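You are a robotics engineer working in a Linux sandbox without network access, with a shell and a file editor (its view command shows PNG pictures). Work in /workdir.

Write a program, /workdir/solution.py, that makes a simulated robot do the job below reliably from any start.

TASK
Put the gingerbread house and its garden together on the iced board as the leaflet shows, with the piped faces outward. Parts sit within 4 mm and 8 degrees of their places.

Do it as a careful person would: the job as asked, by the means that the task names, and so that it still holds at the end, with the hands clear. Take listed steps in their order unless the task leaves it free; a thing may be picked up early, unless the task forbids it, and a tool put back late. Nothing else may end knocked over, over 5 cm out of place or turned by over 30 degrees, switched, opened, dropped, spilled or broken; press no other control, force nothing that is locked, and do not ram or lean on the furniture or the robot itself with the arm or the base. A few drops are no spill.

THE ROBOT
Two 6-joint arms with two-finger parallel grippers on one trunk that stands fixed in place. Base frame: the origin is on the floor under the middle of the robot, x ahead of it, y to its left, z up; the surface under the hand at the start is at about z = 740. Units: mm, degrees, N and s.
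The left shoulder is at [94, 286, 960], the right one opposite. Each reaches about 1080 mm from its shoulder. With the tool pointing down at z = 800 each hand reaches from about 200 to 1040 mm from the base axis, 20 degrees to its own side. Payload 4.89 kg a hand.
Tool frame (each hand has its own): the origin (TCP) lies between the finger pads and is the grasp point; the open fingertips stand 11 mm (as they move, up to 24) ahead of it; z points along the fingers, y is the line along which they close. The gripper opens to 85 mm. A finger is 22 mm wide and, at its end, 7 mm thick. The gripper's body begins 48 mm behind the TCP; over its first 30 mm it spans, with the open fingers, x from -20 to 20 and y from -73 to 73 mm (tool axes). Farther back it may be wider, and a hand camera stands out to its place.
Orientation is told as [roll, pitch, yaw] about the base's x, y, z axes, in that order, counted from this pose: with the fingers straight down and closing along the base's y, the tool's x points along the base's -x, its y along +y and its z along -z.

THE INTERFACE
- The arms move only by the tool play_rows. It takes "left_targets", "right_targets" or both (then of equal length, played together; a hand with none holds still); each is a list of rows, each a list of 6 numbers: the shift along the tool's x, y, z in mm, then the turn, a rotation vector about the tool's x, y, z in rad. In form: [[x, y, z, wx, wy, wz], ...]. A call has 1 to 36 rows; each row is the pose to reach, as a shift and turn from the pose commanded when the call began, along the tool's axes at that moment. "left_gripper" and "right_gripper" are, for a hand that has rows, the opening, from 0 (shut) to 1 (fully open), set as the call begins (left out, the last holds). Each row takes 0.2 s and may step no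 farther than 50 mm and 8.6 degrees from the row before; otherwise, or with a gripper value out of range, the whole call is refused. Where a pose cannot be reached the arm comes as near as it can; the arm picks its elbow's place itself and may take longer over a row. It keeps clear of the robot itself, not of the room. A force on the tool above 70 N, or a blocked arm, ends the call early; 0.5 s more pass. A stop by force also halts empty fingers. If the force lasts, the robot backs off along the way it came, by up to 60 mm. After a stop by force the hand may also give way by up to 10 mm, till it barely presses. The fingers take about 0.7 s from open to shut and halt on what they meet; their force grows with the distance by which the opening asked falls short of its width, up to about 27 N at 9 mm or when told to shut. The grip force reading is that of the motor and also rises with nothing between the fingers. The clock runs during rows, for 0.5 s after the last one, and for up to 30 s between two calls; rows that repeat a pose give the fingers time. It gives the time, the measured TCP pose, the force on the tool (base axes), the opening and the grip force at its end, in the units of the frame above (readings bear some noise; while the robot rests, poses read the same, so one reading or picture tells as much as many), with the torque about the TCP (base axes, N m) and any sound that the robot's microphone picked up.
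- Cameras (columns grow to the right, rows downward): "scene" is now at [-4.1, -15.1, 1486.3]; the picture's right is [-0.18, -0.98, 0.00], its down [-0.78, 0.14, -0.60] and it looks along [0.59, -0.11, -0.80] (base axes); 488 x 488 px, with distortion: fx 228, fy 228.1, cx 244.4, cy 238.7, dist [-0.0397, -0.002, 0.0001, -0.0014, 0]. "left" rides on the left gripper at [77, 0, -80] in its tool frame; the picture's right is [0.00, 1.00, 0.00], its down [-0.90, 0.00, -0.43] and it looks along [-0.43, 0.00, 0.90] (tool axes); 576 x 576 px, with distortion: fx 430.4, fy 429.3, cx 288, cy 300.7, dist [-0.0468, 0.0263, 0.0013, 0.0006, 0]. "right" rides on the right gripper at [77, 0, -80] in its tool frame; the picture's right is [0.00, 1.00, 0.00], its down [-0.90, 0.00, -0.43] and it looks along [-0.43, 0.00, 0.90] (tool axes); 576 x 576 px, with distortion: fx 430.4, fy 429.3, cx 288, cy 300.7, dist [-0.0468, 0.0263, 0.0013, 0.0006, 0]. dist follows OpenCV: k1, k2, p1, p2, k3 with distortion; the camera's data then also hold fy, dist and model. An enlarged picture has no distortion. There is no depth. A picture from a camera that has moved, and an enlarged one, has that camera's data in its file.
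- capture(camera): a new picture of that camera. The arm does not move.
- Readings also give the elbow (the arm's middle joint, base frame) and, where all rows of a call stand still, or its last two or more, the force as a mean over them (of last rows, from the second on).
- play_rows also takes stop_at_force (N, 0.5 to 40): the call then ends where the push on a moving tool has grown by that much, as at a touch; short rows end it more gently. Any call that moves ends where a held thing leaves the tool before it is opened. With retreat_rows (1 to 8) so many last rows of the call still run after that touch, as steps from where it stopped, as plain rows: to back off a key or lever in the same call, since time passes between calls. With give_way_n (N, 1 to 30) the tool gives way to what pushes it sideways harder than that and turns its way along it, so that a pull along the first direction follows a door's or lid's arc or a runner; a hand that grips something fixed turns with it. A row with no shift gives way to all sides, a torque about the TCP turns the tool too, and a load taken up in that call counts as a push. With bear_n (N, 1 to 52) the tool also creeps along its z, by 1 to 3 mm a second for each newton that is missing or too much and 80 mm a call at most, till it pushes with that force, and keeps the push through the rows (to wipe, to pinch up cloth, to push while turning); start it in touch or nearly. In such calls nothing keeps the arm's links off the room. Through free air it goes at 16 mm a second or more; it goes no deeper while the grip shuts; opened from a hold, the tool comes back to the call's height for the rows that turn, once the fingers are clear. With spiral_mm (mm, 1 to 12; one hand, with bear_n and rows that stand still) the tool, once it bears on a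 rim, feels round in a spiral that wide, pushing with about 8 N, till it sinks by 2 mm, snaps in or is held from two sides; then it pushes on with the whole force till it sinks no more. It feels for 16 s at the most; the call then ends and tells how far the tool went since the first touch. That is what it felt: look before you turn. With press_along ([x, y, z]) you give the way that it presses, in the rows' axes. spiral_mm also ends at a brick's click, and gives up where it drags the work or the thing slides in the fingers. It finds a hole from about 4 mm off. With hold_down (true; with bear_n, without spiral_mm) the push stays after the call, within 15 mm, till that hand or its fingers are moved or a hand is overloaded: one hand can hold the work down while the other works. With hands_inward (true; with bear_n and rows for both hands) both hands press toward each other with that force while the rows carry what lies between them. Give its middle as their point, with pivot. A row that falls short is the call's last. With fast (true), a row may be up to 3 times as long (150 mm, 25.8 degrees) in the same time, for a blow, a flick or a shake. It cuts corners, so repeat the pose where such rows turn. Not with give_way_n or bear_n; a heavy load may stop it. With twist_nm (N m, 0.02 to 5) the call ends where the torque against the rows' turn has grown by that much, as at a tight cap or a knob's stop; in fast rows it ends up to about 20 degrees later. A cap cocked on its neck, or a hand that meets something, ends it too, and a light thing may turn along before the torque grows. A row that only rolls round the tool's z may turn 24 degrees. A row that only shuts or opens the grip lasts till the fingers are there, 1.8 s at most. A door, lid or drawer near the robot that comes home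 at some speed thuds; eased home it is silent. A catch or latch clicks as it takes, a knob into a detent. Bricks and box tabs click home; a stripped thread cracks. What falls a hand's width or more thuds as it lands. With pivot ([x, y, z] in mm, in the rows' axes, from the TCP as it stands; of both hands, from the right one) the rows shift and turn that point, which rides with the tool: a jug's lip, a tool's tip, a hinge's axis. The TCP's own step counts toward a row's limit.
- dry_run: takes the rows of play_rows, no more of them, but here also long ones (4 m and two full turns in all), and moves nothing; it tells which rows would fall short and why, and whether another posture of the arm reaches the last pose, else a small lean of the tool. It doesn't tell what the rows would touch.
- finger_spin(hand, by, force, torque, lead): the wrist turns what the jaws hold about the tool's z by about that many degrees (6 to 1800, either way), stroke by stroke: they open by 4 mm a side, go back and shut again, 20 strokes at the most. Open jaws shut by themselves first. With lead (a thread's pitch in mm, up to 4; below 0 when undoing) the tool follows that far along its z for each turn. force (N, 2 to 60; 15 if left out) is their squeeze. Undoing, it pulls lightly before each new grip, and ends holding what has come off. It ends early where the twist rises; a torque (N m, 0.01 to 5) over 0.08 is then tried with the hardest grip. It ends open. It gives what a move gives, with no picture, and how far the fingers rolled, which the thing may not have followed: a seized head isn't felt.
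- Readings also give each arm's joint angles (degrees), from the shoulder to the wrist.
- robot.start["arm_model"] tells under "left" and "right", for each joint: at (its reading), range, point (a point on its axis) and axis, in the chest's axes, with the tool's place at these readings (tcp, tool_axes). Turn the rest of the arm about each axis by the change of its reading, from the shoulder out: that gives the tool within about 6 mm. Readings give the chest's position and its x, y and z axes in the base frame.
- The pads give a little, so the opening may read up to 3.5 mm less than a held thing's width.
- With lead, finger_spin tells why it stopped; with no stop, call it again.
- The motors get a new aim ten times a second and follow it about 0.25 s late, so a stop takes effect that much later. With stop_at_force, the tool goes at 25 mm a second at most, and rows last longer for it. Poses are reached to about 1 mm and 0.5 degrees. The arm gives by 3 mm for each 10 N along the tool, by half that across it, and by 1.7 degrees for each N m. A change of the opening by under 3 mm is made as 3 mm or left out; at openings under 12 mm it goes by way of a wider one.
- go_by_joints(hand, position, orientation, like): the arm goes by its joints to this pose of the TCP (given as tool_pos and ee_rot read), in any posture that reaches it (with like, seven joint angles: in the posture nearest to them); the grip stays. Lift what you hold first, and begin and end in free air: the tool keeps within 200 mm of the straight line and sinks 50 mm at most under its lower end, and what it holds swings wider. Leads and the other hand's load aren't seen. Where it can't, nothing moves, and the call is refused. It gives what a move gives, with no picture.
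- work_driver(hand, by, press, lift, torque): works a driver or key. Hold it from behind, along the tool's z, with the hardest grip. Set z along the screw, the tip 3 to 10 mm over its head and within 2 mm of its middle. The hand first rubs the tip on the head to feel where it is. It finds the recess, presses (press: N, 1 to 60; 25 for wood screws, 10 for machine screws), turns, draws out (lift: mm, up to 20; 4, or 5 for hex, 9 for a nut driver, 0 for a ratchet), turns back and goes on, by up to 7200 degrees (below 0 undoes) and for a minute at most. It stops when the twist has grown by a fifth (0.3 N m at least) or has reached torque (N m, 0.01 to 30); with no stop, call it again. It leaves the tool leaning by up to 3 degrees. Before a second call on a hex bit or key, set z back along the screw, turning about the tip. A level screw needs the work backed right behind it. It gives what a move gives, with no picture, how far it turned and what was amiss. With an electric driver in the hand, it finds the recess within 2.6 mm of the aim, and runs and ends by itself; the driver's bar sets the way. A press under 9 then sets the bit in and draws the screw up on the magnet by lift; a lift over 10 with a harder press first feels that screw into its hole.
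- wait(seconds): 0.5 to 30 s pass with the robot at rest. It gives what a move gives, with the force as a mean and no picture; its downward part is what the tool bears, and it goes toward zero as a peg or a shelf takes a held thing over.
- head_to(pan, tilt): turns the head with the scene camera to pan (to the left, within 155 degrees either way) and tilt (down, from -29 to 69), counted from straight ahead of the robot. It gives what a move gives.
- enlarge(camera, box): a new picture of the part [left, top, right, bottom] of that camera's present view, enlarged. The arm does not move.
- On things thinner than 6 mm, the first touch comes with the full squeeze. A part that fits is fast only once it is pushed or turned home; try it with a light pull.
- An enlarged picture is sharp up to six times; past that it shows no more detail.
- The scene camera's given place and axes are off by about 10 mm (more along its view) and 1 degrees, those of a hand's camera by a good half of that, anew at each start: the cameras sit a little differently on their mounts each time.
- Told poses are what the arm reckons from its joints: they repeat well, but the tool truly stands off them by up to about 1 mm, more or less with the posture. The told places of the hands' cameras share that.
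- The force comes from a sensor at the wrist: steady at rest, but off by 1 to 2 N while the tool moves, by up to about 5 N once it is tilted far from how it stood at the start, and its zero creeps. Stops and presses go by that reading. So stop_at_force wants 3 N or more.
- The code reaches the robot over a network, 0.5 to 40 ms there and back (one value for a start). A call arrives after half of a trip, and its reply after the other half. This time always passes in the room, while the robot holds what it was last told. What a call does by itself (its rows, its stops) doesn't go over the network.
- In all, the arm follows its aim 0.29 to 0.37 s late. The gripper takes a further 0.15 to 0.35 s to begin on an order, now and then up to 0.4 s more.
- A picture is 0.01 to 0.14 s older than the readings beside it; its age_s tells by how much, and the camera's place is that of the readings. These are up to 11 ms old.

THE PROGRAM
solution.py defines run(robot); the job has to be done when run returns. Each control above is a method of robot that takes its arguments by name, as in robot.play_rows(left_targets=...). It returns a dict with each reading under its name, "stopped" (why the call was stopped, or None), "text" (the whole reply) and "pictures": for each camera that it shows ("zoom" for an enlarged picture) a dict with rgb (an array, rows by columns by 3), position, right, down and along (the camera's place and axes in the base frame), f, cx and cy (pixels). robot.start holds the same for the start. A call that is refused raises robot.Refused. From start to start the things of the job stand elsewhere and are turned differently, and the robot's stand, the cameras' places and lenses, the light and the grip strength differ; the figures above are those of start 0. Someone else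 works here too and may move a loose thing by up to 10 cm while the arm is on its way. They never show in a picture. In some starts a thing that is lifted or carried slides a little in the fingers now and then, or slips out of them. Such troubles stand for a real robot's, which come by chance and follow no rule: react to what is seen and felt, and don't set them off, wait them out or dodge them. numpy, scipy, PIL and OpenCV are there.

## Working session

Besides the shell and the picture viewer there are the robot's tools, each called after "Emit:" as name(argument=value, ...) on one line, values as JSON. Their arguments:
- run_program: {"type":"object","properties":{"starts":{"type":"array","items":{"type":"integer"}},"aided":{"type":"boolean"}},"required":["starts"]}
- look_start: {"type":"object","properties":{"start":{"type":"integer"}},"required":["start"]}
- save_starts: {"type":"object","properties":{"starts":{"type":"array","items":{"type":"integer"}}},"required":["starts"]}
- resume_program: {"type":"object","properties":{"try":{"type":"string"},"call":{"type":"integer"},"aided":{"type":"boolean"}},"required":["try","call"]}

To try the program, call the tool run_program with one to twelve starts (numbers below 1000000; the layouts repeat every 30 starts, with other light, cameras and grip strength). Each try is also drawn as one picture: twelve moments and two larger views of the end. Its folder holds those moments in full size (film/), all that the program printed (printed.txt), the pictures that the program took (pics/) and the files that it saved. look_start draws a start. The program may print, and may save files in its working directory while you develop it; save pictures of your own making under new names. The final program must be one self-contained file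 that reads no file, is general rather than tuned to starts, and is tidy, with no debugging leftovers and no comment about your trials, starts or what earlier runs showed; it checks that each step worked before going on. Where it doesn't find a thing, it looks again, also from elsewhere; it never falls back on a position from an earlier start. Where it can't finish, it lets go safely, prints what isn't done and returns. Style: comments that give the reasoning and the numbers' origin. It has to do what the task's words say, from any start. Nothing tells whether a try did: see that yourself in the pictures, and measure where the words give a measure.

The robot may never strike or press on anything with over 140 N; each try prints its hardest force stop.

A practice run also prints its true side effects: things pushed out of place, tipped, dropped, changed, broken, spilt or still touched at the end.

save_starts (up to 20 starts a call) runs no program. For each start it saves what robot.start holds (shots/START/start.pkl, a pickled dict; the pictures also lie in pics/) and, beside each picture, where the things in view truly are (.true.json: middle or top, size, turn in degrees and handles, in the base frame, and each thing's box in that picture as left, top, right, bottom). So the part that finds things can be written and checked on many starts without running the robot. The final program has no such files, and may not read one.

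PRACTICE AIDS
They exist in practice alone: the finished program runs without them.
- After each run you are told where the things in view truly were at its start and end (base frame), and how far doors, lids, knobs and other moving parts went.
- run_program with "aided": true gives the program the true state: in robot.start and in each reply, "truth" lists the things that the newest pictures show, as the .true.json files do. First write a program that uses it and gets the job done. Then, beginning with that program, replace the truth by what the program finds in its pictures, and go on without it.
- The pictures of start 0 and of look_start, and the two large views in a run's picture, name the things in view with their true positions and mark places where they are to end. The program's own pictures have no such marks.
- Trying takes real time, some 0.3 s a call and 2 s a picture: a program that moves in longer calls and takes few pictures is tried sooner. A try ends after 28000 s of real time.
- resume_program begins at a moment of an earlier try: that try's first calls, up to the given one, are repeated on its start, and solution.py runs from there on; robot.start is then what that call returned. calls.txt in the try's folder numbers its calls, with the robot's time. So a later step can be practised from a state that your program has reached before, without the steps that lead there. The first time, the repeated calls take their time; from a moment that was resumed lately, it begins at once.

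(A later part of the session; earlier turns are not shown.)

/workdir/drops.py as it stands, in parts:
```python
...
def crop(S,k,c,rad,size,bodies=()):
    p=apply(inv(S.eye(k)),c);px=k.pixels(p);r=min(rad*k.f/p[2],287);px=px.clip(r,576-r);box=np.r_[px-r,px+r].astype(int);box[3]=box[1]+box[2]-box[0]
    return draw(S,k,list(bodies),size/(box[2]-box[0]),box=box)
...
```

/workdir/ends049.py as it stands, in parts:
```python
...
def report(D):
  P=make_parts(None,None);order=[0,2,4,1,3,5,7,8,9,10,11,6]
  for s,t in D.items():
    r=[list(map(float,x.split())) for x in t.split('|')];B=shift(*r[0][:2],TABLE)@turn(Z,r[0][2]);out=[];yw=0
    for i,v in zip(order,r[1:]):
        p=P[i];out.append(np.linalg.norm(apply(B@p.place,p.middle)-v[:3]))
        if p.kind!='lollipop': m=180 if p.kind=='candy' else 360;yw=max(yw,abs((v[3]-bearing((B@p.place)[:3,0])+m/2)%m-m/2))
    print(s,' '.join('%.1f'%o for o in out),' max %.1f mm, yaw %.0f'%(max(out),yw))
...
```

Emit:
run_program(starts=[224,225,226,227,228,229,230,231,232,233,234,235])

```text
start 224: the program ran to its end; ended at 943 s after 573 calls; force stops 0; side effects: none; picture: runs/053_start224/film.png
truly, at the start (base frame, mm): iced cake board middle [750.0, -109.0, 755.0], turned 91.0 degrees; gingerbread wall middle [925.0, -393.0, 785.0], turned 87.0 degrees; door gable middle [805.0, -388.0, 812.0], turned 87.0 degrees; gingerbread roof middle [689.0, 152.0, 797.0], turned 93.0 degrees; gingerbread wall middle [865.0, -391.0, 785.0], turned 87.0 degrees; window gable middle [745.0, -385.0, 812.0], turned 87.0 degrees; gingerbread roof middle [629.0, 148.0, 797.0], turned 93.0 degrees; tall tree biscuit middle [753.0, 85.0, 794.0], turned 93.0 degrees; short tree biscuit middle [745.0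, 225.0, 780.0], turned 93.0 degrees; gingerbread fence middle [749.0, 155.0, 768.0], turned 93.0 degrees; red lollipop middle [893.0, -18.0, 748.0], turned 68.0 degrees; yellow lollipop middle [807.0, 327.0, 748.0], turned -21.0 degrees; candy stick middle [864.0, 161.0, 765.0], turned 93.0 degrees; biscuit rack middle [749.0, 155.0, 752.0], turned 93.0 degrees; leaflet middle [466.0, -23.0, 873.0], turned 89.0 degrees; biscuit rack middle [835.0, -389.0, 751.0], turned 87.0 degrees
truly, at the end (base frame, mm): iced cake board middle [750.0, -109.0, 755.0], turned 91.0 degrees; gingerbread wall middle [720.0, -70.0, 791.0], turned -179.0 degrees; door gable middle [760.0, -110.0, 818.0], turned 91.0 degrees; gingerbread roof middle [720.0, -74.0, 850.0], turned -179.0 degrees; gingerbread wall middle [721.0, -150.0, 791.0], turned 1.0 degrees; window gable middle [681.0, -111.0, 818.0], turned -89.0 degrees; gingerbread roof middle [721.0, -147.0, 850.0], turned 1.0 degrees; tall tree biscuit middle [802.0, -207.0, 800.0], turned 92.0 degrees; short tree biscuit middle [799.0, -11.0, 786.0], turned 91.0 degrees; gingerbread fence middle [832.0, -108.0, 774.0], turned 90.0 degrees; red lollipop middle [831.0, -162.0, 786.0], turned -128.0 degrees; yellow lollipop middle [830.0, -55.0, 786.0], turned 8.0 degrees; candy stick middle [721.0, -111.0, 887.0], turned -179.0 degrees
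The house and its garden are together.

start 225: the program ran to its end; ended at 983 s after 626 calls; force stops 0; side effects: none; picture: runs/053_start225/film.png
truly, at the start (base frame, mm): iced cake board middle [757.0, -214.0, 755.0], turned 86.0 degrees; gingerbread wall middle [859.0, -532.0, 785.0], turned 69.0 degrees; door gable middle [747.0, -489.0, 812.0], turned 69.0 degrees; gingerbread roof middle [693.0, 82.0, 797.0], turned 95.0 degrees; gingerbread wall middle [803.0, -510.0, 785.0], turned 69.0 degrees; window gable middle [691.0, -467.0, 812.0], turned 69.0 degrees; gingerbread roof middle [633.0, 77.0, 797.0], turned 95.0 degrees; tall tree biscuit middle [759.0, 18.0, 794.0], turned 95.0 degrees; short tree biscuit middle [746.0, 157.0, 780.0], turned 95.0 degrees; gingerbread fence middle [752.0, 88.0, 768.0], turned 95.0 degrees; red lollipop middle [793.0, 154.0, 758.0], turned 108.0 degrees; yellow lollipop middle [615.0, -51.0, 748.0], turned 1.0 degrees; candy stick middle [867.0, 98.0, 765.0], turned 95.0 degrees; leaflet middle [441.0, -278.0, 873.0], turned 87.0 degrees; biscuit rack middle [775.0, -500.0, 751.0], turned 69.0 degrees; biscuit rack middle [752.0, 88.0, 752.0], turned 95.0 degrees
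truly, at the end (base frame, mm): iced cake board middle [757.0, -214.0, 755.0], turned 86.0 degrees; gingerbread wall middle [729.0, -172.0, 791.0], turned 176.0 degrees; door gable middle [767.0, -215.0, 818.0], turned 86.0 degrees; gingerbread roof middle [729.0, -177.0, 849.0], turned 176.0 degrees; gingerbread wall middle [724.0, -252.0, 791.0], turned -4.0 degrees; window gable middle [686.0, -210.0, 818.0], turned -94.0 degrees; gingerbread roof middle [726.0, -249.0, 849.0], turned -4.0 degrees; tall tree biscuit middle [800.0, -316.0, 800.0], turned 86.0 degrees; short tree biscuit middle [813.0, -120.0, 786.0], turned 86.0 degrees; gingerbread fence middle [839.0, -219.0, 774.0], turned 86.0 degrees; red lollipop middle [833.0, -272.0, 786.0], turned -126.0 degrees; yellow lollipop middle [840.0, -167.0, 786.0], turned -174.0 degrees; candy stick middle [728.0, -213.0, 887.0], turned 176.0 degrees
The house and its garden are together.

start 226: the program ran to its end; ended at 993 s after 627 calls; force stops 0; side effects: none; picture: runs/053_start226/film.png
truly, at the start (base frame, mm): iced cake board middle [764.0, -181.0, 755.0], turned 92.0 degrees; gingerbread wall middle [850.0, -420.0, 785.0], turned 112.0 degrees; door gable middle [739.0, -465.0, 812.0], turned 112.0 degrees; gingerbread roof middle [725.0, 81.0, 797.0], turned 98.0 degrees; gingerbread wall middle [795.0, -442.0, 785.0], turned 112.0 degrees; window gable middle [683.0, -487.0, 812.0], turned 112.0 degrees; gingerbread roof middle [665.0, 72.0, 797.0], turned 98.0 degrees; tall tree biscuit middle [794.0, 20.0, 794.0], turned 98.0 degrees; short tree biscuit middle [774.0, 159.0, 780.0], turned 98.0 degrees; gingerbread fence middle [784.0, 89.0, 768.0], turned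 98.0 degrees; red lollipop middle [946.0, -97.0, 748.0], turned -161.0 degrees; yellow lollipop middle [759.0, -9.0, 754.0], turned 1.0 degrees; candy stick middle [898.0, 106.0, 765.0], turned 98.0 degrees; leaflet middle [478.0, -150.0, 873.0], turned 97.0 degrees; biscuit rack middle [767.0, -453.0, 751.0], turned 112.0 degrees; biscuit rack middle [784.0, 89.0, 752.0], turned 98.0 degrees
truly, at the end (base frame, mm): iced cake board middle [764.0, -181.0, 755.0], turned 92.0 degrees; gingerbread wall middle [733.0, -143.0, 791.0], turned -178.0 degrees; door gable middle [773.0, -182.0, 818.0], turned 92.0 degrees; gingerbread roof middle [733.0, -147.0, 849.0], turned -178.0 degrees; gingerbread wall middle [736.0, -223.0, 791.0], turned 2.0 degrees; window gable middle [694.0, -185.0, 818.0], turned -88.0 degrees; gingerbread roof middle [735.0, -220.0, 849.0], turned 2.0 degrees; tall tree biscuit middle [817.0, -278.0, 800.0], turned 92.0 degrees; short tree biscuit middle [811.0, -82.0, 786.0], turned 92.0 degrees; gingerbread fence middle [846.0, -178.0, 774.0], turned 91.0 degrees; red lollipop middle [845.0, -231.0, 786.0], turned 174.0 degrees; yellow lollipop middle [842.0, -123.0, 786.0], turned -159.0 degrees; candy stick middle [734.0, -184.0, 887.0], turned -178.0 degrees
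The house and its garden are together.

start 227: the program ran to its end; ended at 1090 s after 623 calls; force stops 0; side effects: none; picture: runs/053_start227/film.png
truly, at the start (base frame, mm): iced cake board middle [809.0, -134.0, 755.0], turned 88.0 degrees; gingerbread wall middle [894.0, -393.0, 785.0], turned 85.0 degrees; door gable middle [774.0, -383.0, 812.0], turned 85.0 degrees; gingerbread roof middle [713.0, 164.0, 797.0], turned 98.0 degrees; gingerbread wall middle [834.0, -388.0, 785.0], turned 85.0 degrees; window gable middle [714.0, -378.0, 812.0], turned 85.0 degrees; gingerbread roof middle [653.0, 156.0, 797.0], turned 98.0 degrees; tall tree biscuit middle [782.0, 103.0, 794.0], turned 98.0 degrees; short tree biscuit middle [763.0, 241.0, 780.0], turned 98.0 degrees; gingerbread fence middle [772.0, 172.0, 768.0], turned 98.0 degrees; red lollipop middle [912.0, 195.0, 753.0], turned 100.0 degrees; yellow lollipop middle [937.0, 87.0, 748.0], turned 178.0 degrees; candy stick middle [886.0, 187.0, 765.0], turned 98.0 degrees; leaflet middle [443.0, -74.0, 873.0], turned 81.0 degrees; biscuit rack middle [772.0, 172.0, 752.0], turned 98.0 degrees; biscuit rack middle [804.0, -386.0, 751.0], turned 85.0 degrees
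truly, at the end (base frame, mm): iced cake board middle [809.0, -134.0, 755.0], turned 88.0 degrees; gingerbread wall middle [780.0, -94.0, 791.0], turned 178.0 degrees; door gable middle [818.0, -135.0, 818.0], turned 88.0 degrees; gingerbread roof middle [780.0, -98.0, 850.0], turned 178.0 degrees; gingerbread wall middle [777.0, -174.0, 791.0], turned -2.0 degrees; window gable middle [738.0, -132.0, 818.0], turned -92.0 degrees; gingerbread roof middle [778.0, -170.0, 850.0], turned -2.0 degrees; tall tree biscuit middle [855.0, -234.0, 800.0], turned 87.0 degrees; short tree biscuit middle [862.0, -39.0, 786.0], turned 89.0 degrees; gingerbread fence middle [891.0, -137.0, 774.0], turned 88.0 degrees; red lollipop middle [887.0, -190.0, 786.0], turned 156.0 degrees; yellow lollipop middle [888.0, -85.0, 786.0], turned 26.0 degrees; candy stick middle [779.0, -134.0, 887.0], turned 178.0 degrees
Trying again, as the fingers met something on their way to the yellow lollipop.
The house and its garden are together.

start 228: the program ran to its end; ended at 903 s after 551 calls; force stops 0; side effects: none; picture: runs/053_start228/film.png
truly, at the start (base frame, mm): iced cake board middle [688.0, -168.0, 755.0], turned 80.0 degrees; gingerbread wall middle [818.0, -550.0, 785.0], turned 53.0 degrees; door gable middle [723.0, -477.0, 812.0], turned 53.0 degrees; gingerbread roof middle [658.0, 109.0, 797.0], turned 88.0 degrees; gingerbread wall middle [770.0, -513.0, 785.0], turned 53.0 degrees; window gable middle [675.0, -440.0, 812.0], turned 53.0 degrees; gingerbread roof middle [598.0, 111.0, 797.0], turned 88.0 degrees; tall tree biscuit middle [716.0, 38.0, 794.0], turned 88.0 degrees; short tree biscuit middle [720.0, 178.0, 780.0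], turned 88.0 degrees; gingerbread fence middle [718.0, 108.0, 768.0], turned 88.0 degrees; red lollipop middle [862.0, -66.0, 748.0], turned -140.0 degrees; yellow lollipop middle [887.0, 170.0, 750.0], turned 115.0 degrees; candy stick middle [832.0, 104.0, 765.0], turned 88.0 degrees; leaflet middle [406.0, -241.0, 873.0], turned 99.0 degrees; biscuit rack middle [718.0, 108.0, 752.0], turned 88.0 degrees; biscuit rack middle [746.0, -495.0, 751.0], turned 53.0 degrees
truly, at the end (base frame, mm): iced cake board middle [688.0, -168.0, 755.0], turned 80.0 degrees; gingerbread wall middle [666.0, -123.0, 791.0], turned 170.0 degrees; door gable middle [698.0, -170.0, 818.0], turned 80.0 degrees; gingerbread roof middle [666.0, -127.0, 850.0], turned 170.0 degrees; gingerbread wall middle [652.0, -202.0, 791.0], turned -10.0 degrees; window gable middle [619.0, -156.0, 818.0], turned -100.0 degrees; gingerbread roof middle [653.0, -199.0, 849.0], turned -10.0 degrees; tall tree biscuit middle [721.0, -273.0, 800.0], turned 79.0 degrees; short tree biscuit middle [756.0, -81.0, 786.0], turned 79.0 degrees; gingerbread fence middle [769.0, -183.0, 774.0], turned 80.0 degrees; red lollipop middle [757.0, -234.0, 786.0], turned -127.0 degrees; yellow lollipop middle [774.0, -132.0, 786.0], turned 24.0 degrees; candy stick middle [660.0, -163.0, 887.0], turned 170.0 degrees
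The house and its garden are together.

start 229: the program ran to its end; ended at 1139 s after 673 calls; force stops 0; side effects: none; picture: runs/053_start229/film.png
truly, at the start (base frame, mm): iced cake board middle [805.0, -95.0, 755.0], turned 5.0 degrees; gingerbread wall middle [916.0, -371.0, 785.0], turned 119.0 degrees; door gable middle [811.0, -429.0, 812.0], turned 119.0 degrees; gingerbread roof middle [787.0, 153.0, 797.0], turned 85.0 degrees; gingerbread wall middle [864.0, -400.0, 785.0], turned 119.0 degrees; window gable middle [758.0, -458.0, 812.0], turned 119.0 degrees; gingerbread roof middle [728.0, 158.0, 797.0], turned 85.0 degrees; tall tree biscuit middle [841.0, 78.0, 794.0], turned 85.0 degrees; short tree biscuit middle [853.0, 218.0, 780.0], turned 85.0 degrees; gingerbread fence middle [847.0, 148.0, 768.0], turned 85.0 degrees; red lollipop middle [994.0, -141.0, 748.0], turned -151.0 degrees; yellow lollipop middle [853.0, 315.0, 748.0], turned 76.0 degrees; candy stick middle [962.0, 138.0, 765.0], turned 85.0 degrees; leaflet middle [530.0, -190.0, 873.0], turned 96.0 degrees; biscuit rack middle [847.0, 148.0, 752.0], turned 85.0 degrees
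truly, at the end (base frame, mm): iced cake board middle [805.0, -95.0, 755.0], turned 5.0 degrees; gingerbread wall middle [842.0, -61.0, 791.0], turned 95.0 degrees; door gable middle [806.0, -104.0, 818.0], turned 5.0 degrees; gingerbread roof middle [839.0, -63.0, 850.0], turned 95.0 degrees; gingerbread wall middle [762.0, -68.0, 791.0], turned -85.0 degrees; window gable middle [799.0, -25.0, 818.0], turned -175.0 degrees; gingerbread roof middle [767.0, -67.0, 850.0], turned -85.0 degrees; tall tree biscuit middle [712.0, -153.0, 800.0], turned 5.0 degrees; short tree biscuit middle [907.0, -136.0, 786.0], turned 5.0 degrees; gingerbread fence middle [811.0, -177.0, 774.0], turned 5.0 degrees; red lollipop middle [761.0, -179.0, 786.0], turned 166.0 degrees; yellow lollipop middle [864.0, -169.0, 786.0], turned 171.0 degrees; candy stick middle [803.0, -65.0, 887.0], turned 95.0 degrees
Trying again, as the fingers met something on their way to the red lollipop.
The house and its garden are together.

start 230: the program ran to its end; ended at 1029 s after 618 calls; force stops 0; side effects: none; picture: runs/053_start230/film.png
truly, at the start (base frame, mm): iced cake board middle [785.0, -152.0, 755.0], turned 90.0 degrees; gingerbread wall middle [916.0, -476.0, 785.0], turned 84.0 degrees; door gable middle [796.0, -463.0, 812.0], turned 84.0 degrees; gingerbread roof middle [796.0, 114.0, 797.0], turned 90.0 degrees; gingerbread wall middle [856.0, -469.0, 785.0], turned 84.0 degrees; window gable middle [737.0, -457.0, 812.0], turned 84.0 degrees; gingerbread roof middle [736.0, 114.0, 797.0], turned 90.0 degrees; tall tree biscuit middle [856.0, 44.0, 794.0], turned 90.0 degrees; short tree biscuit middle [855.0, 184.0, 780.0], turned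 90.0 degrees; red lollipop middle [964.0, -146.0, 748.0], turned 156.0 degrees; yellow lollipop middle [775.0, 274.0, 748.0], turned 20.0 degrees; candy stick middle [971.0, 115.0, 765.0], turned 90.0 degrees; leaflet middle [513.0, -91.0, 873.0], turned 97.0 degrees
truly, at the end (base frame, mm): iced cake board middle [785.0, -151.0, 755.0], turned 90.0 degrees; gingerbread wall middle [755.0, -112.0, 791.0], turned -180.0 degrees; door gable middle [795.0, -152.0, 818.0], turned 90.0 degrees; gingerbread roof middle [757.0, -116.0, 849.0], turned -180.0 degrees; gingerbread wall middle [755.0, -192.0, 791.0], turned 0.0 degrees; window gable middle [715.0, -152.0, 818.0], turned -90.0 degrees; gingerbread roof middle [756.0, -189.0, 850.0], turned 0.0 degrees; tall tree biscuit middle [836.0, -249.0, 800.0], turned 89.0 degrees; short tree biscuit middle [835.0, -54.0, 786.0], turned 90.0 degrees; gingerbread fence middle [867.0, -152.0, 774.0], turned 90.0 degrees; red lollipop middle [863.0, -204.0, 786.0], turned -170.0 degrees; yellow lollipop middle [865.0, -98.0, 786.0], turned 9.0 degrees; candy stick middle [755.0, -152.0, 887.0], turned -180.0 degrees
Trying again, as the red lollipop has slid in the fingers.
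The house and its garden are together.

start 231: the program ran to its end; ended at 1060 s after 609 calls; force stops 0; side effects: none; picture: runs/053_start231/film.png
truly, at the start (base frame, mm): iced cake board middle [815.0, -54.0, 755.0], turned 89.0 degrees; gingerbread wall middle [931.0, -326.0, 785.0], turned 85.0 degrees; door gable middle [811.0, -315.0, 812.0], turned 85.0 degrees; gingerbread roof middle [760.0, 215.0, 797.0], turned 90.0 degrees; gingerbread wall middle [871.0, -320.0, 785.0], turned 85.0 degrees; window gable middle [752.0, -309.0, 812.0], turned 85.0 degrees; gingerbread roof middle [700.0, 215.0, 797.0], turned 90.0 degrees; tall tree biscuit middle [820.0, 145.0, 794.0], turned 90.0 degrees; short tree biscuit middle [820.0, 285.0, 780.0], turned 90.0 degrees; red lollipop middle [840.0, 345.0, 748.0], turned 136.0 degrees; yellow lollipop middle [1012.0, 297.0, 746.0], turned -107.0 degrees; candy stick middle [935.0, 215.0, 765.0], turned 90.0 degrees; leaflet middle [516.0, 19.0, 873.0], turned 96.0 degrees; biscuit rack middle [820.0, 215.0, 752.0], turned 90.0 degrees; biscuit rack middle [841.0, -317.0, 751.0], turned 85.0 degrees
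truly, at the end (base frame, mm): iced cake board middle [815.0, -54.0, 755.0], turned 89.0 degrees; gingerbread wall middle [785.0, -14.0, 791.0], turned 179.0 degrees; door gable middle [825.0, -56.0, 819.0], turned 88.0 degrees; gingerbread roof middle [786.0, -19.0, 849.0], turned 179.0 degrees; gingerbread wall middle [783.0, -93.0, 791.0], turned -1.0 degrees; window gable middle [744.0, -54.0, 818.0], turned -92.0 degrees; gingerbread roof middle [785.0, -91.0, 849.0], turned -1.0 degrees; tall tree biscuit middle [862.0, -153.0, 800.0], turned 89.0 degrees; short tree biscuit middle [868.0, 42.0, 786.0], turned 89.0 degrees; gingerbread fence middle [897.0, -55.0, 774.0], turned 89.0 degrees; red lollipop middle [894.0, -109.0, 786.0], turned 54.0 degrees; yellow lollipop middle [894.0, -5.0, 786.0], turned -97.0 degrees; candy stick middle [786.0, -55.0, 887.0], turned 179.0 degrees
The house and its garden are together.

start 232: the program ran to its end; ended at 986 s after 636 calls; force stops 0; side effects: none; picture: runs/053_start232/film.png
truly, at the start (base frame, mm): iced cake board middle [811.0, -244.0, 755.0], turned -90.0 degrees; gingerbread wall middle [905.0, -502.0, 785.0], turned 90.0 degrees; door gable middle [785.0, -503.0, 812.0], turned 90.0 degrees; gingerbread roof middle [764.0, 81.0, 797.0], turned 101.0 degrees; gingerbread wall middle [845.0, -502.0, 785.0], turned 90.0 degrees; window gable middle [725.0, -503.0, 812.0], turned 90.0 degrees; gingerbread roof middle [705.0, 70.0, 797.0], turned 101.0 degrees; tall tree biscuit middle [836.0, 23.0, 794.0], turned 101.0 degrees; short tree biscuit middle [810.0, 161.0, 780.0], turned 101.0 degrees; gingerbread fence middle [823.0, 92.0, 768.0], turned 101.0 degrees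; red lollipop middle [1022.0, 124.0, 742.0], turned -81.0 degrees; yellow lollipop middle [665.0, 60.0, 748.0], turned 24.0 degrees; candy stick middle [936.0, 113.0, 765.0], turned 101.0 degrees; leaflet middle [519.0, -202.0, 873.0], turned 89.0 degrees; biscuit rack middle [815.0, -502.0, 751.0], turned 90.0 degrees
truly, at the end (base frame, mm): iced cake board middle [811.0, -244.0, 755.0], turned -90.0 degrees; gingerbread wall middle [841.0, -284.0, 791.0], turned 0.0 degrees; door gable middle [800.0, -244.0, 818.0], turned -90.0 degrees; gingerbread roof middle [839.0, -280.0, 850.0], turned 0.0 degrees; gingerbread wall middle [841.0, -204.0, 791.0], turned -179.0 degrees; window gable middle [881.0, -244.0, 818.0], turned 90.0 degrees; gingerbread roof middle [841.0, -207.0, 850.0], turned -180.0 degrees; tall tree biscuit middle [760.0, -146.0, 800.0], turned -91.0 degrees; short tree biscuit middle [761.0, -342.0, 786.0], turned -90.0 degrees; gingerbread fence middle [729.0, -245.0, 774.0], turned -90.0 degrees; red lollipop middle [730.0, -192.0, 786.0], turned 83.0 degrees; yellow lollipop middle [734.0, -297.0, 786.0], turned -169.0 degrees; candy stick middle [839.0, -244.0, 887.0], turned -180.0 degrees
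Trying again, as the red lollipop has slid in the fingers.
The house and its garden are together.

start 233: the program ran to its end; ended at 1007 s after 614 calls; force stops 0; side effects: none; picture: runs/053_start233/film.png
truly, at the start (base frame, mm): iced cake board middle [785.0, -214.0, 755.0], turned 78.0 degrees; gingerbread wall middle [930.0, -501.0, 785.0], turned 99.0 degrees; door gable middle [811.0, -520.0, 812.0], turned 99.0 degrees; gingerbread roof middle [756.0, 81.0, 797.0], turned 89.0 degrees; gingerbread wall middle [871.0, -511.0, 785.0], turned 99.0 degrees; window gable middle [752.0, -530.0, 812.0], turned 99.0 degrees; gingerbread roof middle [696.0, 82.0, 797.0], turned 89.0 degrees; tall tree biscuit middle [815.0, 10.0, 794.0], turned 89.0 degrees; short tree biscuit middle [817.0, 150.0, 780.0], turned 89.0 degrees; gingerbread fence middle [816.0, 80.0, 768.0], turned 89.0 degrees; red lollipop middle [629.0, 60.0, 748.0], turned -92.0 degrees; yellow lollipop middle [865.0, 11.0, 758.0], turned -108.0 degrees; candy stick middle [931.0, 78.0, 765.0], turned 89.0 degrees; leaflet middle [537.0, -233.0, 873.0], turned 92.0 degrees; biscuit rack middle [816.0, 80.0, 752.0], turned 89.0 degrees
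truly, at the end (base frame, mm): iced cake board middle [785.0, -214.0, 755.0], turned 78.0 degrees; gingerbread wall middle [764.0, -169.0, 791.0], turned 168.0 degrees; door gable middle [794.0, -217.0, 818.0], turned 78.0 degrees; gingerbread roof middle [763.0, -173.0, 849.0], turned 168.0 degrees; gingerbread wall middle [747.0, -247.0, 791.0], turned -12.0 degrees; window gable middle [716.0, -200.0, 818.0], turned -102.0 degrees; gingerbread roof middle [747.0, -244.0, 849.0], turned -12.0 degrees; tall tree biscuit middle [814.0, -320.0, 800.0], turned 77.0 degrees; short tree biscuit middle [855.0, -128.0, 786.0], turned 78.0 degrees; gingerbread fence middle [864.0, -231.0, 774.0], turned 79.0 degrees; red lollipop middle [850.0, -282.0, 786.0], turned -125.0 degrees; yellow lollipop middle [872.0, -179.0, 786.0], turned 171.0 degrees; candy stick middle [755.0, -209.0, 887.0], turned 168.0 degrees
Trying again, as the red lollipop has slid in the fingers.
The house and its garden are together.

start 234: the program ran to its end; ended at 1031 s after 596 calls; force stops 0; side effects: none; picture: runs/053_start234/film.png
truly, at the start (base frame, mm): iced cake board middle [794.0, -142.0, 755.0], turned 91.0 degrees; gingerbread wall middle [856.0, -389.0, 785.0], turned 92.0 degrees; door gable middle [736.0, -393.0, 812.0], turned 92.0 degrees; gingerbread roof middle [777.0, 149.0, 797.0], turned 89.0 degrees; gingerbread wall middle [796.0, -391.0, 785.0], turned 92.0 degrees; window gable middle [676.0, -395.0, 812.0], turned 92.0 degrees; gingerbread roof middle [717.0, 151.0, 797.0], turned 89.0 degrees; tall tree biscuit middle [835.0, 78.0, 794.0], turned 89.0 degrees; short tree biscuit middle [838.0, 218.0, 780.0], turned 89.0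 degrees; red lollipop middle [772.0, 39.0, 748.0], turned -75.0 degrees; yellow lollipop middle [655.0, -19.0, 748.0], turned -5.0 degrees; candy stick middle [952.0, 146.0, 765.0], turned 89.0 degrees; leaflet middle [521.0, -208.0, 873.0], turned 90.0 degrees; biscuit rack middle [766.0, -392.0, 751.0], turned 92.0 degrees; biscuit rack middle [837.0, 148.0, 752.0], turned 89.0 degrees
truly, at the end (base frame, mm): iced cake board middle [794.0, -142.0, 755.0], turned 91.0 degrees; gingerbread wall middle [764.0, -104.0, 791.0], turned -178.0 degrees; door gable middle [804.0, -143.0, 818.0], turned 91.0 degrees; gingerbread roof middle [764.0, -107.0, 849.0], turned -179.0 degrees; gingerbread wall middle [766.0, -183.0, 791.0], turned 1.0 degrees; window gable middle [725.0, -144.0, 818.0], turned -89.0 degrees; gingerbread roof middle [767.0, -180.0, 849.0], turned 1.0 degrees; tall tree biscuit middle [847.0, -240.0, 800.0], turned 91.0 degrees; short tree biscuit middle [843.0, -44.0, 786.0], turned 92.0 degrees; gingerbread fence middle [876.0, -141.0, 774.0], turned 91.0 degrees; red lollipop middle [876.0, -194.0, 786.0], turned -55.0 degrees; yellow lollipop middle [874.0, -87.0, 786.0], turned 6.0 degrees; candy stick middle [766.0, -144.0, 887.0], turned -179.0 degrees
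The house and its garden are together.

start 235: the program ran to its end; ended at 930 s after 601 calls; force stops 0; side effects: none; picture: runs/053_start235/film.png
truly, at the start (base frame, mm): iced cake board middle [792.0, -185.0, 755.0], turned -95.0 degrees; gingerbread wall middle [970.0, -443.0, 785.0], turned 95.0 degrees; door gable middle [851.0, -454.0, 812.0], turned 95.0 degrees; gingerbread roof middle [787.0, 146.0, 797.0], turned 82.0 degrees; gingerbread wall middle [911.0, -449.0, 785.0], turned 95.0 degrees; window gable middle [791.0, -459.0, 812.0], turned 95.0 degrees; gingerbread roof middle [728.0, 154.0, 797.0], turned 82.0 degrees; tall tree biscuit middle [838.0, 69.0, 794.0], turned 82.0 degrees; short tree biscuit middle [856.0, 208.0, 780.0], turned 82.0 degrees; gingerbread fence middle [847.0, 138.0, 768.0], turned 82.0 degrees; red lollipop middle [926.0, 246.0, 748.0], turned 106.0 degrees; yellow lollipop middle [660.0, 180.0, 748.0], turned -146.0 degrees; candy stick middle [961.0, 123.0, 765.0], turned 82.0 degrees; leaflet middle [504.0, -99.0, 873.0], turned 106.0 degrees; biscuit rack middle [881.0, -451.0, 751.0], turned 95.0 degrees; biscuit rack middle [847.0, 138.0, 752.0], turned 82.0 degrees
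truly, at the end (base frame, mm): iced cake board middle [792.0, -185.0, 755.0], turned -95.0 degrees; gingerbread wall middle [819.0, -227.0, 791.0], turned -6.0 degrees; door gable middle [783.0, -184.0, 818.0], turned -96.0 degrees; gingerbread roof middle [820.0, -224.0, 849.0], turned -6.0 degrees; gingerbread wall middle [827.0, -148.0, 791.0], turned 174.0 degrees; window gable middle [863.0, -192.0, 818.0], turned 84.0 degrees; gingerbread roof middle [827.0, -152.0, 850.0], turned 174.0 degrees; tall tree biscuit middle [751.0, -82.0, 800.0], turned -95.0 degrees; short tree biscuit middle [734.0, -277.0, 786.0], turned -96.0 degrees; gingerbread fence middle [711.0, -177.0, 774.0], turned -95.0 degrees; red lollipop middle [718.0, -124.0, 786.0], turned 42.0 degrees; yellow lollipop middle [707.0, -230.0, 786.0], turned 22.0 degrees; candy stick middle [823.0, -188.0, 887.0], turned 174.0 degrees
The house and its garden are together.
```

```bash
cd /workdir && md5sum solution.py runs/053_start235/solution.py && export OMP_NUM_THREADS=1 && cat > ends053.py <<'EOF'
from ends049 import report
report({
224:"750 -109 91|720 -70 791 -179|760 -110 818 91|720 -74 850 -179|721 -150 791 1|681 -111 818 -89|721 -147 850 1|802 -207 800 92|799 -11 786 91|832 -108 774 90|831 -162 786 0|830 -55 786 0|721 -111 887 -179",
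225:"757 -214 86|729 -172 791 176|767 -215 818 86|729 -177 849 176|724 -252 791 -4|686 -210 818 -94|726 -249 849 -4|800 -316 800 86|813 -120 786 86|839 -219 774 86|833 -272 786 0|840 -167 786 0|728 -213 887 176",
226:"764 -181 92|733 -143 791 -178|773 -182 818 92|733 -147 849 -178|736 -223 791 2|694 -185 818 -88|735 -220 849 2|817 -278 800 92|811 -82 786 92|846 -178 774 91|845 -231 786 0|842 -123 786 0|734 -184 887 -178",
227:"809 -134 88|780 -94 791 178|818 -135 818 88|780 -98 850 178|777 -174 791 -2|738 -132 818 -92|778 -170 850 -2|855 -234 800 87|862 -39 786 89|891 -137 774 88|887 -190 786 0|888 -85 786 0|779 -134 887 178",
228:"688 -168 80|666 -123 791 170|698 -170 818 80|666 -127 850 170|652 -202 791 -10|619 -156 818 -100|653 -199 849 -10|721 -273 800 79|756 -81 786 79|769 -183 774 80|757 -234 786 0|774 -132 786 0|660 -163 887 170",
229:"805 -95 5|842 -61 791 95|806 -104 818 5|839 -63 850 95|762 -68 791 -85|799 -25 818 -175|767 -67 850 -85|712 -153 800 5|907 -136 786 5|811 -177 774 5|761 -179 786 0|864 -169 786 0|803 -65 887 95",
230:"785 -151 90|755 -112 791 -180|795 -152 818 90|757 -116 849 -180|755 -192 791 0|715 -152 818 -90|756 -189 850 0|836 -249 800 89|835 -54 786 90|867 -152 774 90|863 -204 786 0|865 -98 786 0|755 -152 887 -180",
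231:"815 -54 89|785 -14 791 179|825 -56 819 88|786 -19 849 179|783 -93 791 -1|744 -54 818 -92|785 -91 849 -1|862 -153 800 89|868 42 786 89|897 -55 774 89|894 -109 786 0|894 -5 786 0|786 -55 887 179",
232:"811 -244 -90|841 -284 791 0|800 -244 818 -90|839 -280 850 0|841 -204 791 -179|881 -244 818 90|841 -207 850 -180|760 -146 800 -91|761 -342 786 -90|729 -245 774 -90|730 -192 786 0|734 -297 786 0|839 -244 887 -180",
233:"785 -214 78|764 -169 791 168|794 -217 818 78|763 -173 849 168|747 -247 791 -12|716 -200 818 -102|747 -244 849 -12|814 -320 800 77|855 -128 786 78|864 -231 774 79|850 -282 786 0|872 -179 786 0|755 -209 887 168",
234:"794 -142 91|764 -104 791 -178|804 -143 818 91|764 -107 849 -179|766 -183 791 1|725 -144 818 -89|767 -180 849 1|847 -240 800 91|843 -44 786 92|876 -141 774 91|876 -194 786 0|874 -87 786 0|766 -144 887 -179",
235:"792 -185 -95|819 -227 791 -6|783 -184 818 -96|820 -224 849 -6|827 -148 791 174|863 -192 818 84|827 -152 850 174|751 -82 800 -95|734 -277 786 -96|711 -177 774 -95|718 -124 786 0|707 -230 786 0|823 -188 887 174"})
EOF
python3 ends053.py; for s in 227 229; do echo $s; ls runs/053_start$s/pics/*.png | xargs -n1 basename | sed 's/.png//; s/_right/r/; s/_left/l/; s/_zoom/z/; s/_scene/s/' | tr '\n' ' ' | sed -E 's/ [0-9]+z//g' | cut -d' ' -f22-; echo; done
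```

```text
c769516cb42cbc023fd379abf15a04b0  solution.py
c769516cb42cbc023fd379abf15a04b0  runs/053_start235/solution.py
224 0.8 1.2 1.5 0.6 1.3 1.3 0.9 1.1 0.4 1.4 1.0 2.0  max 2.0 mm, yaw 1
225 0.9 0.5 1.8 0.3 1.5 1.6 0.8 0.8 0.7 0.5 0.6 1.7  max 1.8 mm, yaw 0
226 1.0 1.7 1.6 1.1 1.6 1.4 0.9 0.8 0.1 0.9 2.2 2.2  max 2.2 mm, yaw 1
227 1.1 1.3 1.9 1.2 1.2 1.0 0.6 1.3 0.1 0.3 3.1 1.4  max 3.1 mm, yaw 1
228 0.7 0.5 1.5 0.5 0.4 0.9 0.8 1.9 0.8 0.6 3.1 1.8  max 3.1 mm, yaw 1
229 0.7 1.0 1.4 0.8 0.5 1.9 0.4 0.3 1.2 1.8 1.4 1.2  max 1.9 mm, yaw 0
230 1.0 1.1 2.6 1.0 1.1 1.9 1.0 1.0 1.0 2.1 0.1 1.4  max 2.6 mm, yaw 1
231 0.9 1.9 2.2 1.4 1.6 1.1 1.3 1.7 0.4 0.6 3.3 2.1  max 3.3 mm, yaw 1
232 0.0 1.1 2.3 0.0 0.4 1.0 1.0 0.0 1.0 1.4 3.1 2.2  max 3.1 mm, yaw 1
233 0.4 1.3 1.1 0.4 0.9 1.1 0.5 0.9 1.2 2.3 2.3 1.7  max 2.3 mm, yaw 1
234 1.6 1.2 1.3 1.4 1.3 2.5 1.6 1.1 0.4 1.1 1.1 2.7  max 2.7 mm, yaw 1
235 0.8 1.0 1.3 1.6 1.6 2.3 1.1 1.3 1.1 1.7 1.0 1.5  max 2.3 mm, yaw 1
227
071l 075l 078l 081l 087r 101r 108r 116r 121r 127r 141r 147r 154r 160r 165r 178r 186r 194r 200r 205r 219r 226r 235r 240r 246r 259r 266r 274r 279r 288l 302l 309l 316l 321l 328l 341l 349l 356l 361l 371r 386r 393r 400r 405r 416l 431l 436l 443l 448l 459r 471r 478r 486r 491r 501l 517l 527r 538r 546r 554r 561r 567r 579l 588l 590l 592l 595r 597r 599r 602l 605l 608l 611l 621l 627l 634l 642l 648l 656r 659r 661r 664r 668r 670r 

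229
073r 078l 081l 084l 090r 104r 111r 118r 124r 129r 144r 151r 159r 164r 171r 183r 190r 199r 204r 209r 223r 231r 239r 245r 254l 270l 277l 284l 289l 297l 312l 319l 326l 331l 338l 350l 358l 365l 370l 375l 390l 397l 405l 410l 417l 429l 436l 443l 448l 458r 470r 477r 485r 490r 501l 515l 520l 527l 533l 543r 554l 556l 558l 560r 562r 564r 567r 569r 573r 577r 593r 600r 610r 615r 622r 629r 635r 643l 658l 667r 681r 689r 696r 703r 710r 716r 719r 721r 
```

```bash
cd /workdir && python3 - <<'EOF'
from PIL import Image,ImageDraw
import glob
L=[('227',n) for n in (579,602,611,670)]+[('229',n) for n in (543,567,577,721)]
W=Image.new('RGB',(300*4,300*2))
for i,(s,n) in enumerate(L):
    f=glob.glob('runs/053_start%s/pics/%03d_*.png'%(s,n))[0];c=Image.open(f).convert('RGB').resize((300,300),Image.LANCZOS)
    ImageDraw.Draw(c).text((3,3),'%s %d'%(s,n),fill=(0,0,255));W.paste(c,(300*(i%4),300*(i//4)))
W.save('/tmp/crop.png')
EOF
```

```text
(no output)
```

View /tmp/crop.png

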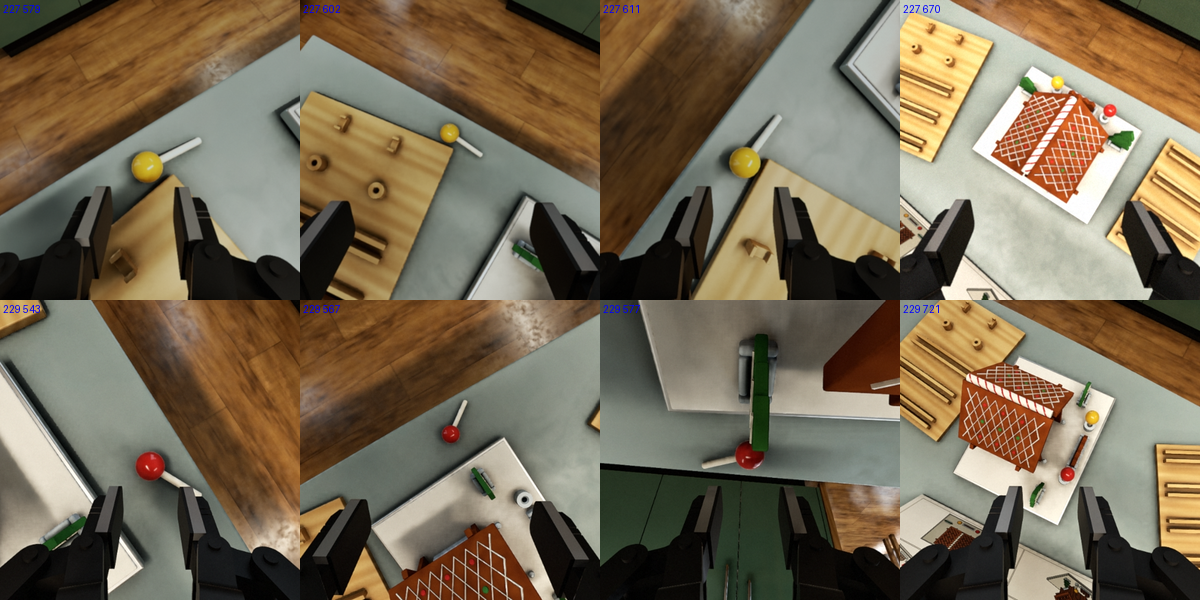

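```bash
cd /workdir && md5sum solution.py final_049.py && python3 -m py_compile solution.py && wc -l solution.py && grep -nE "open\(|truth|pickle|imwrite|\.save\(" solution.py | head
```

```text
c769516cb42cbc023fd379abf15a04b0  solution.py
c769516cb42cbc023fd379abf15a04b0  final_049.py
2150 solution.py
```

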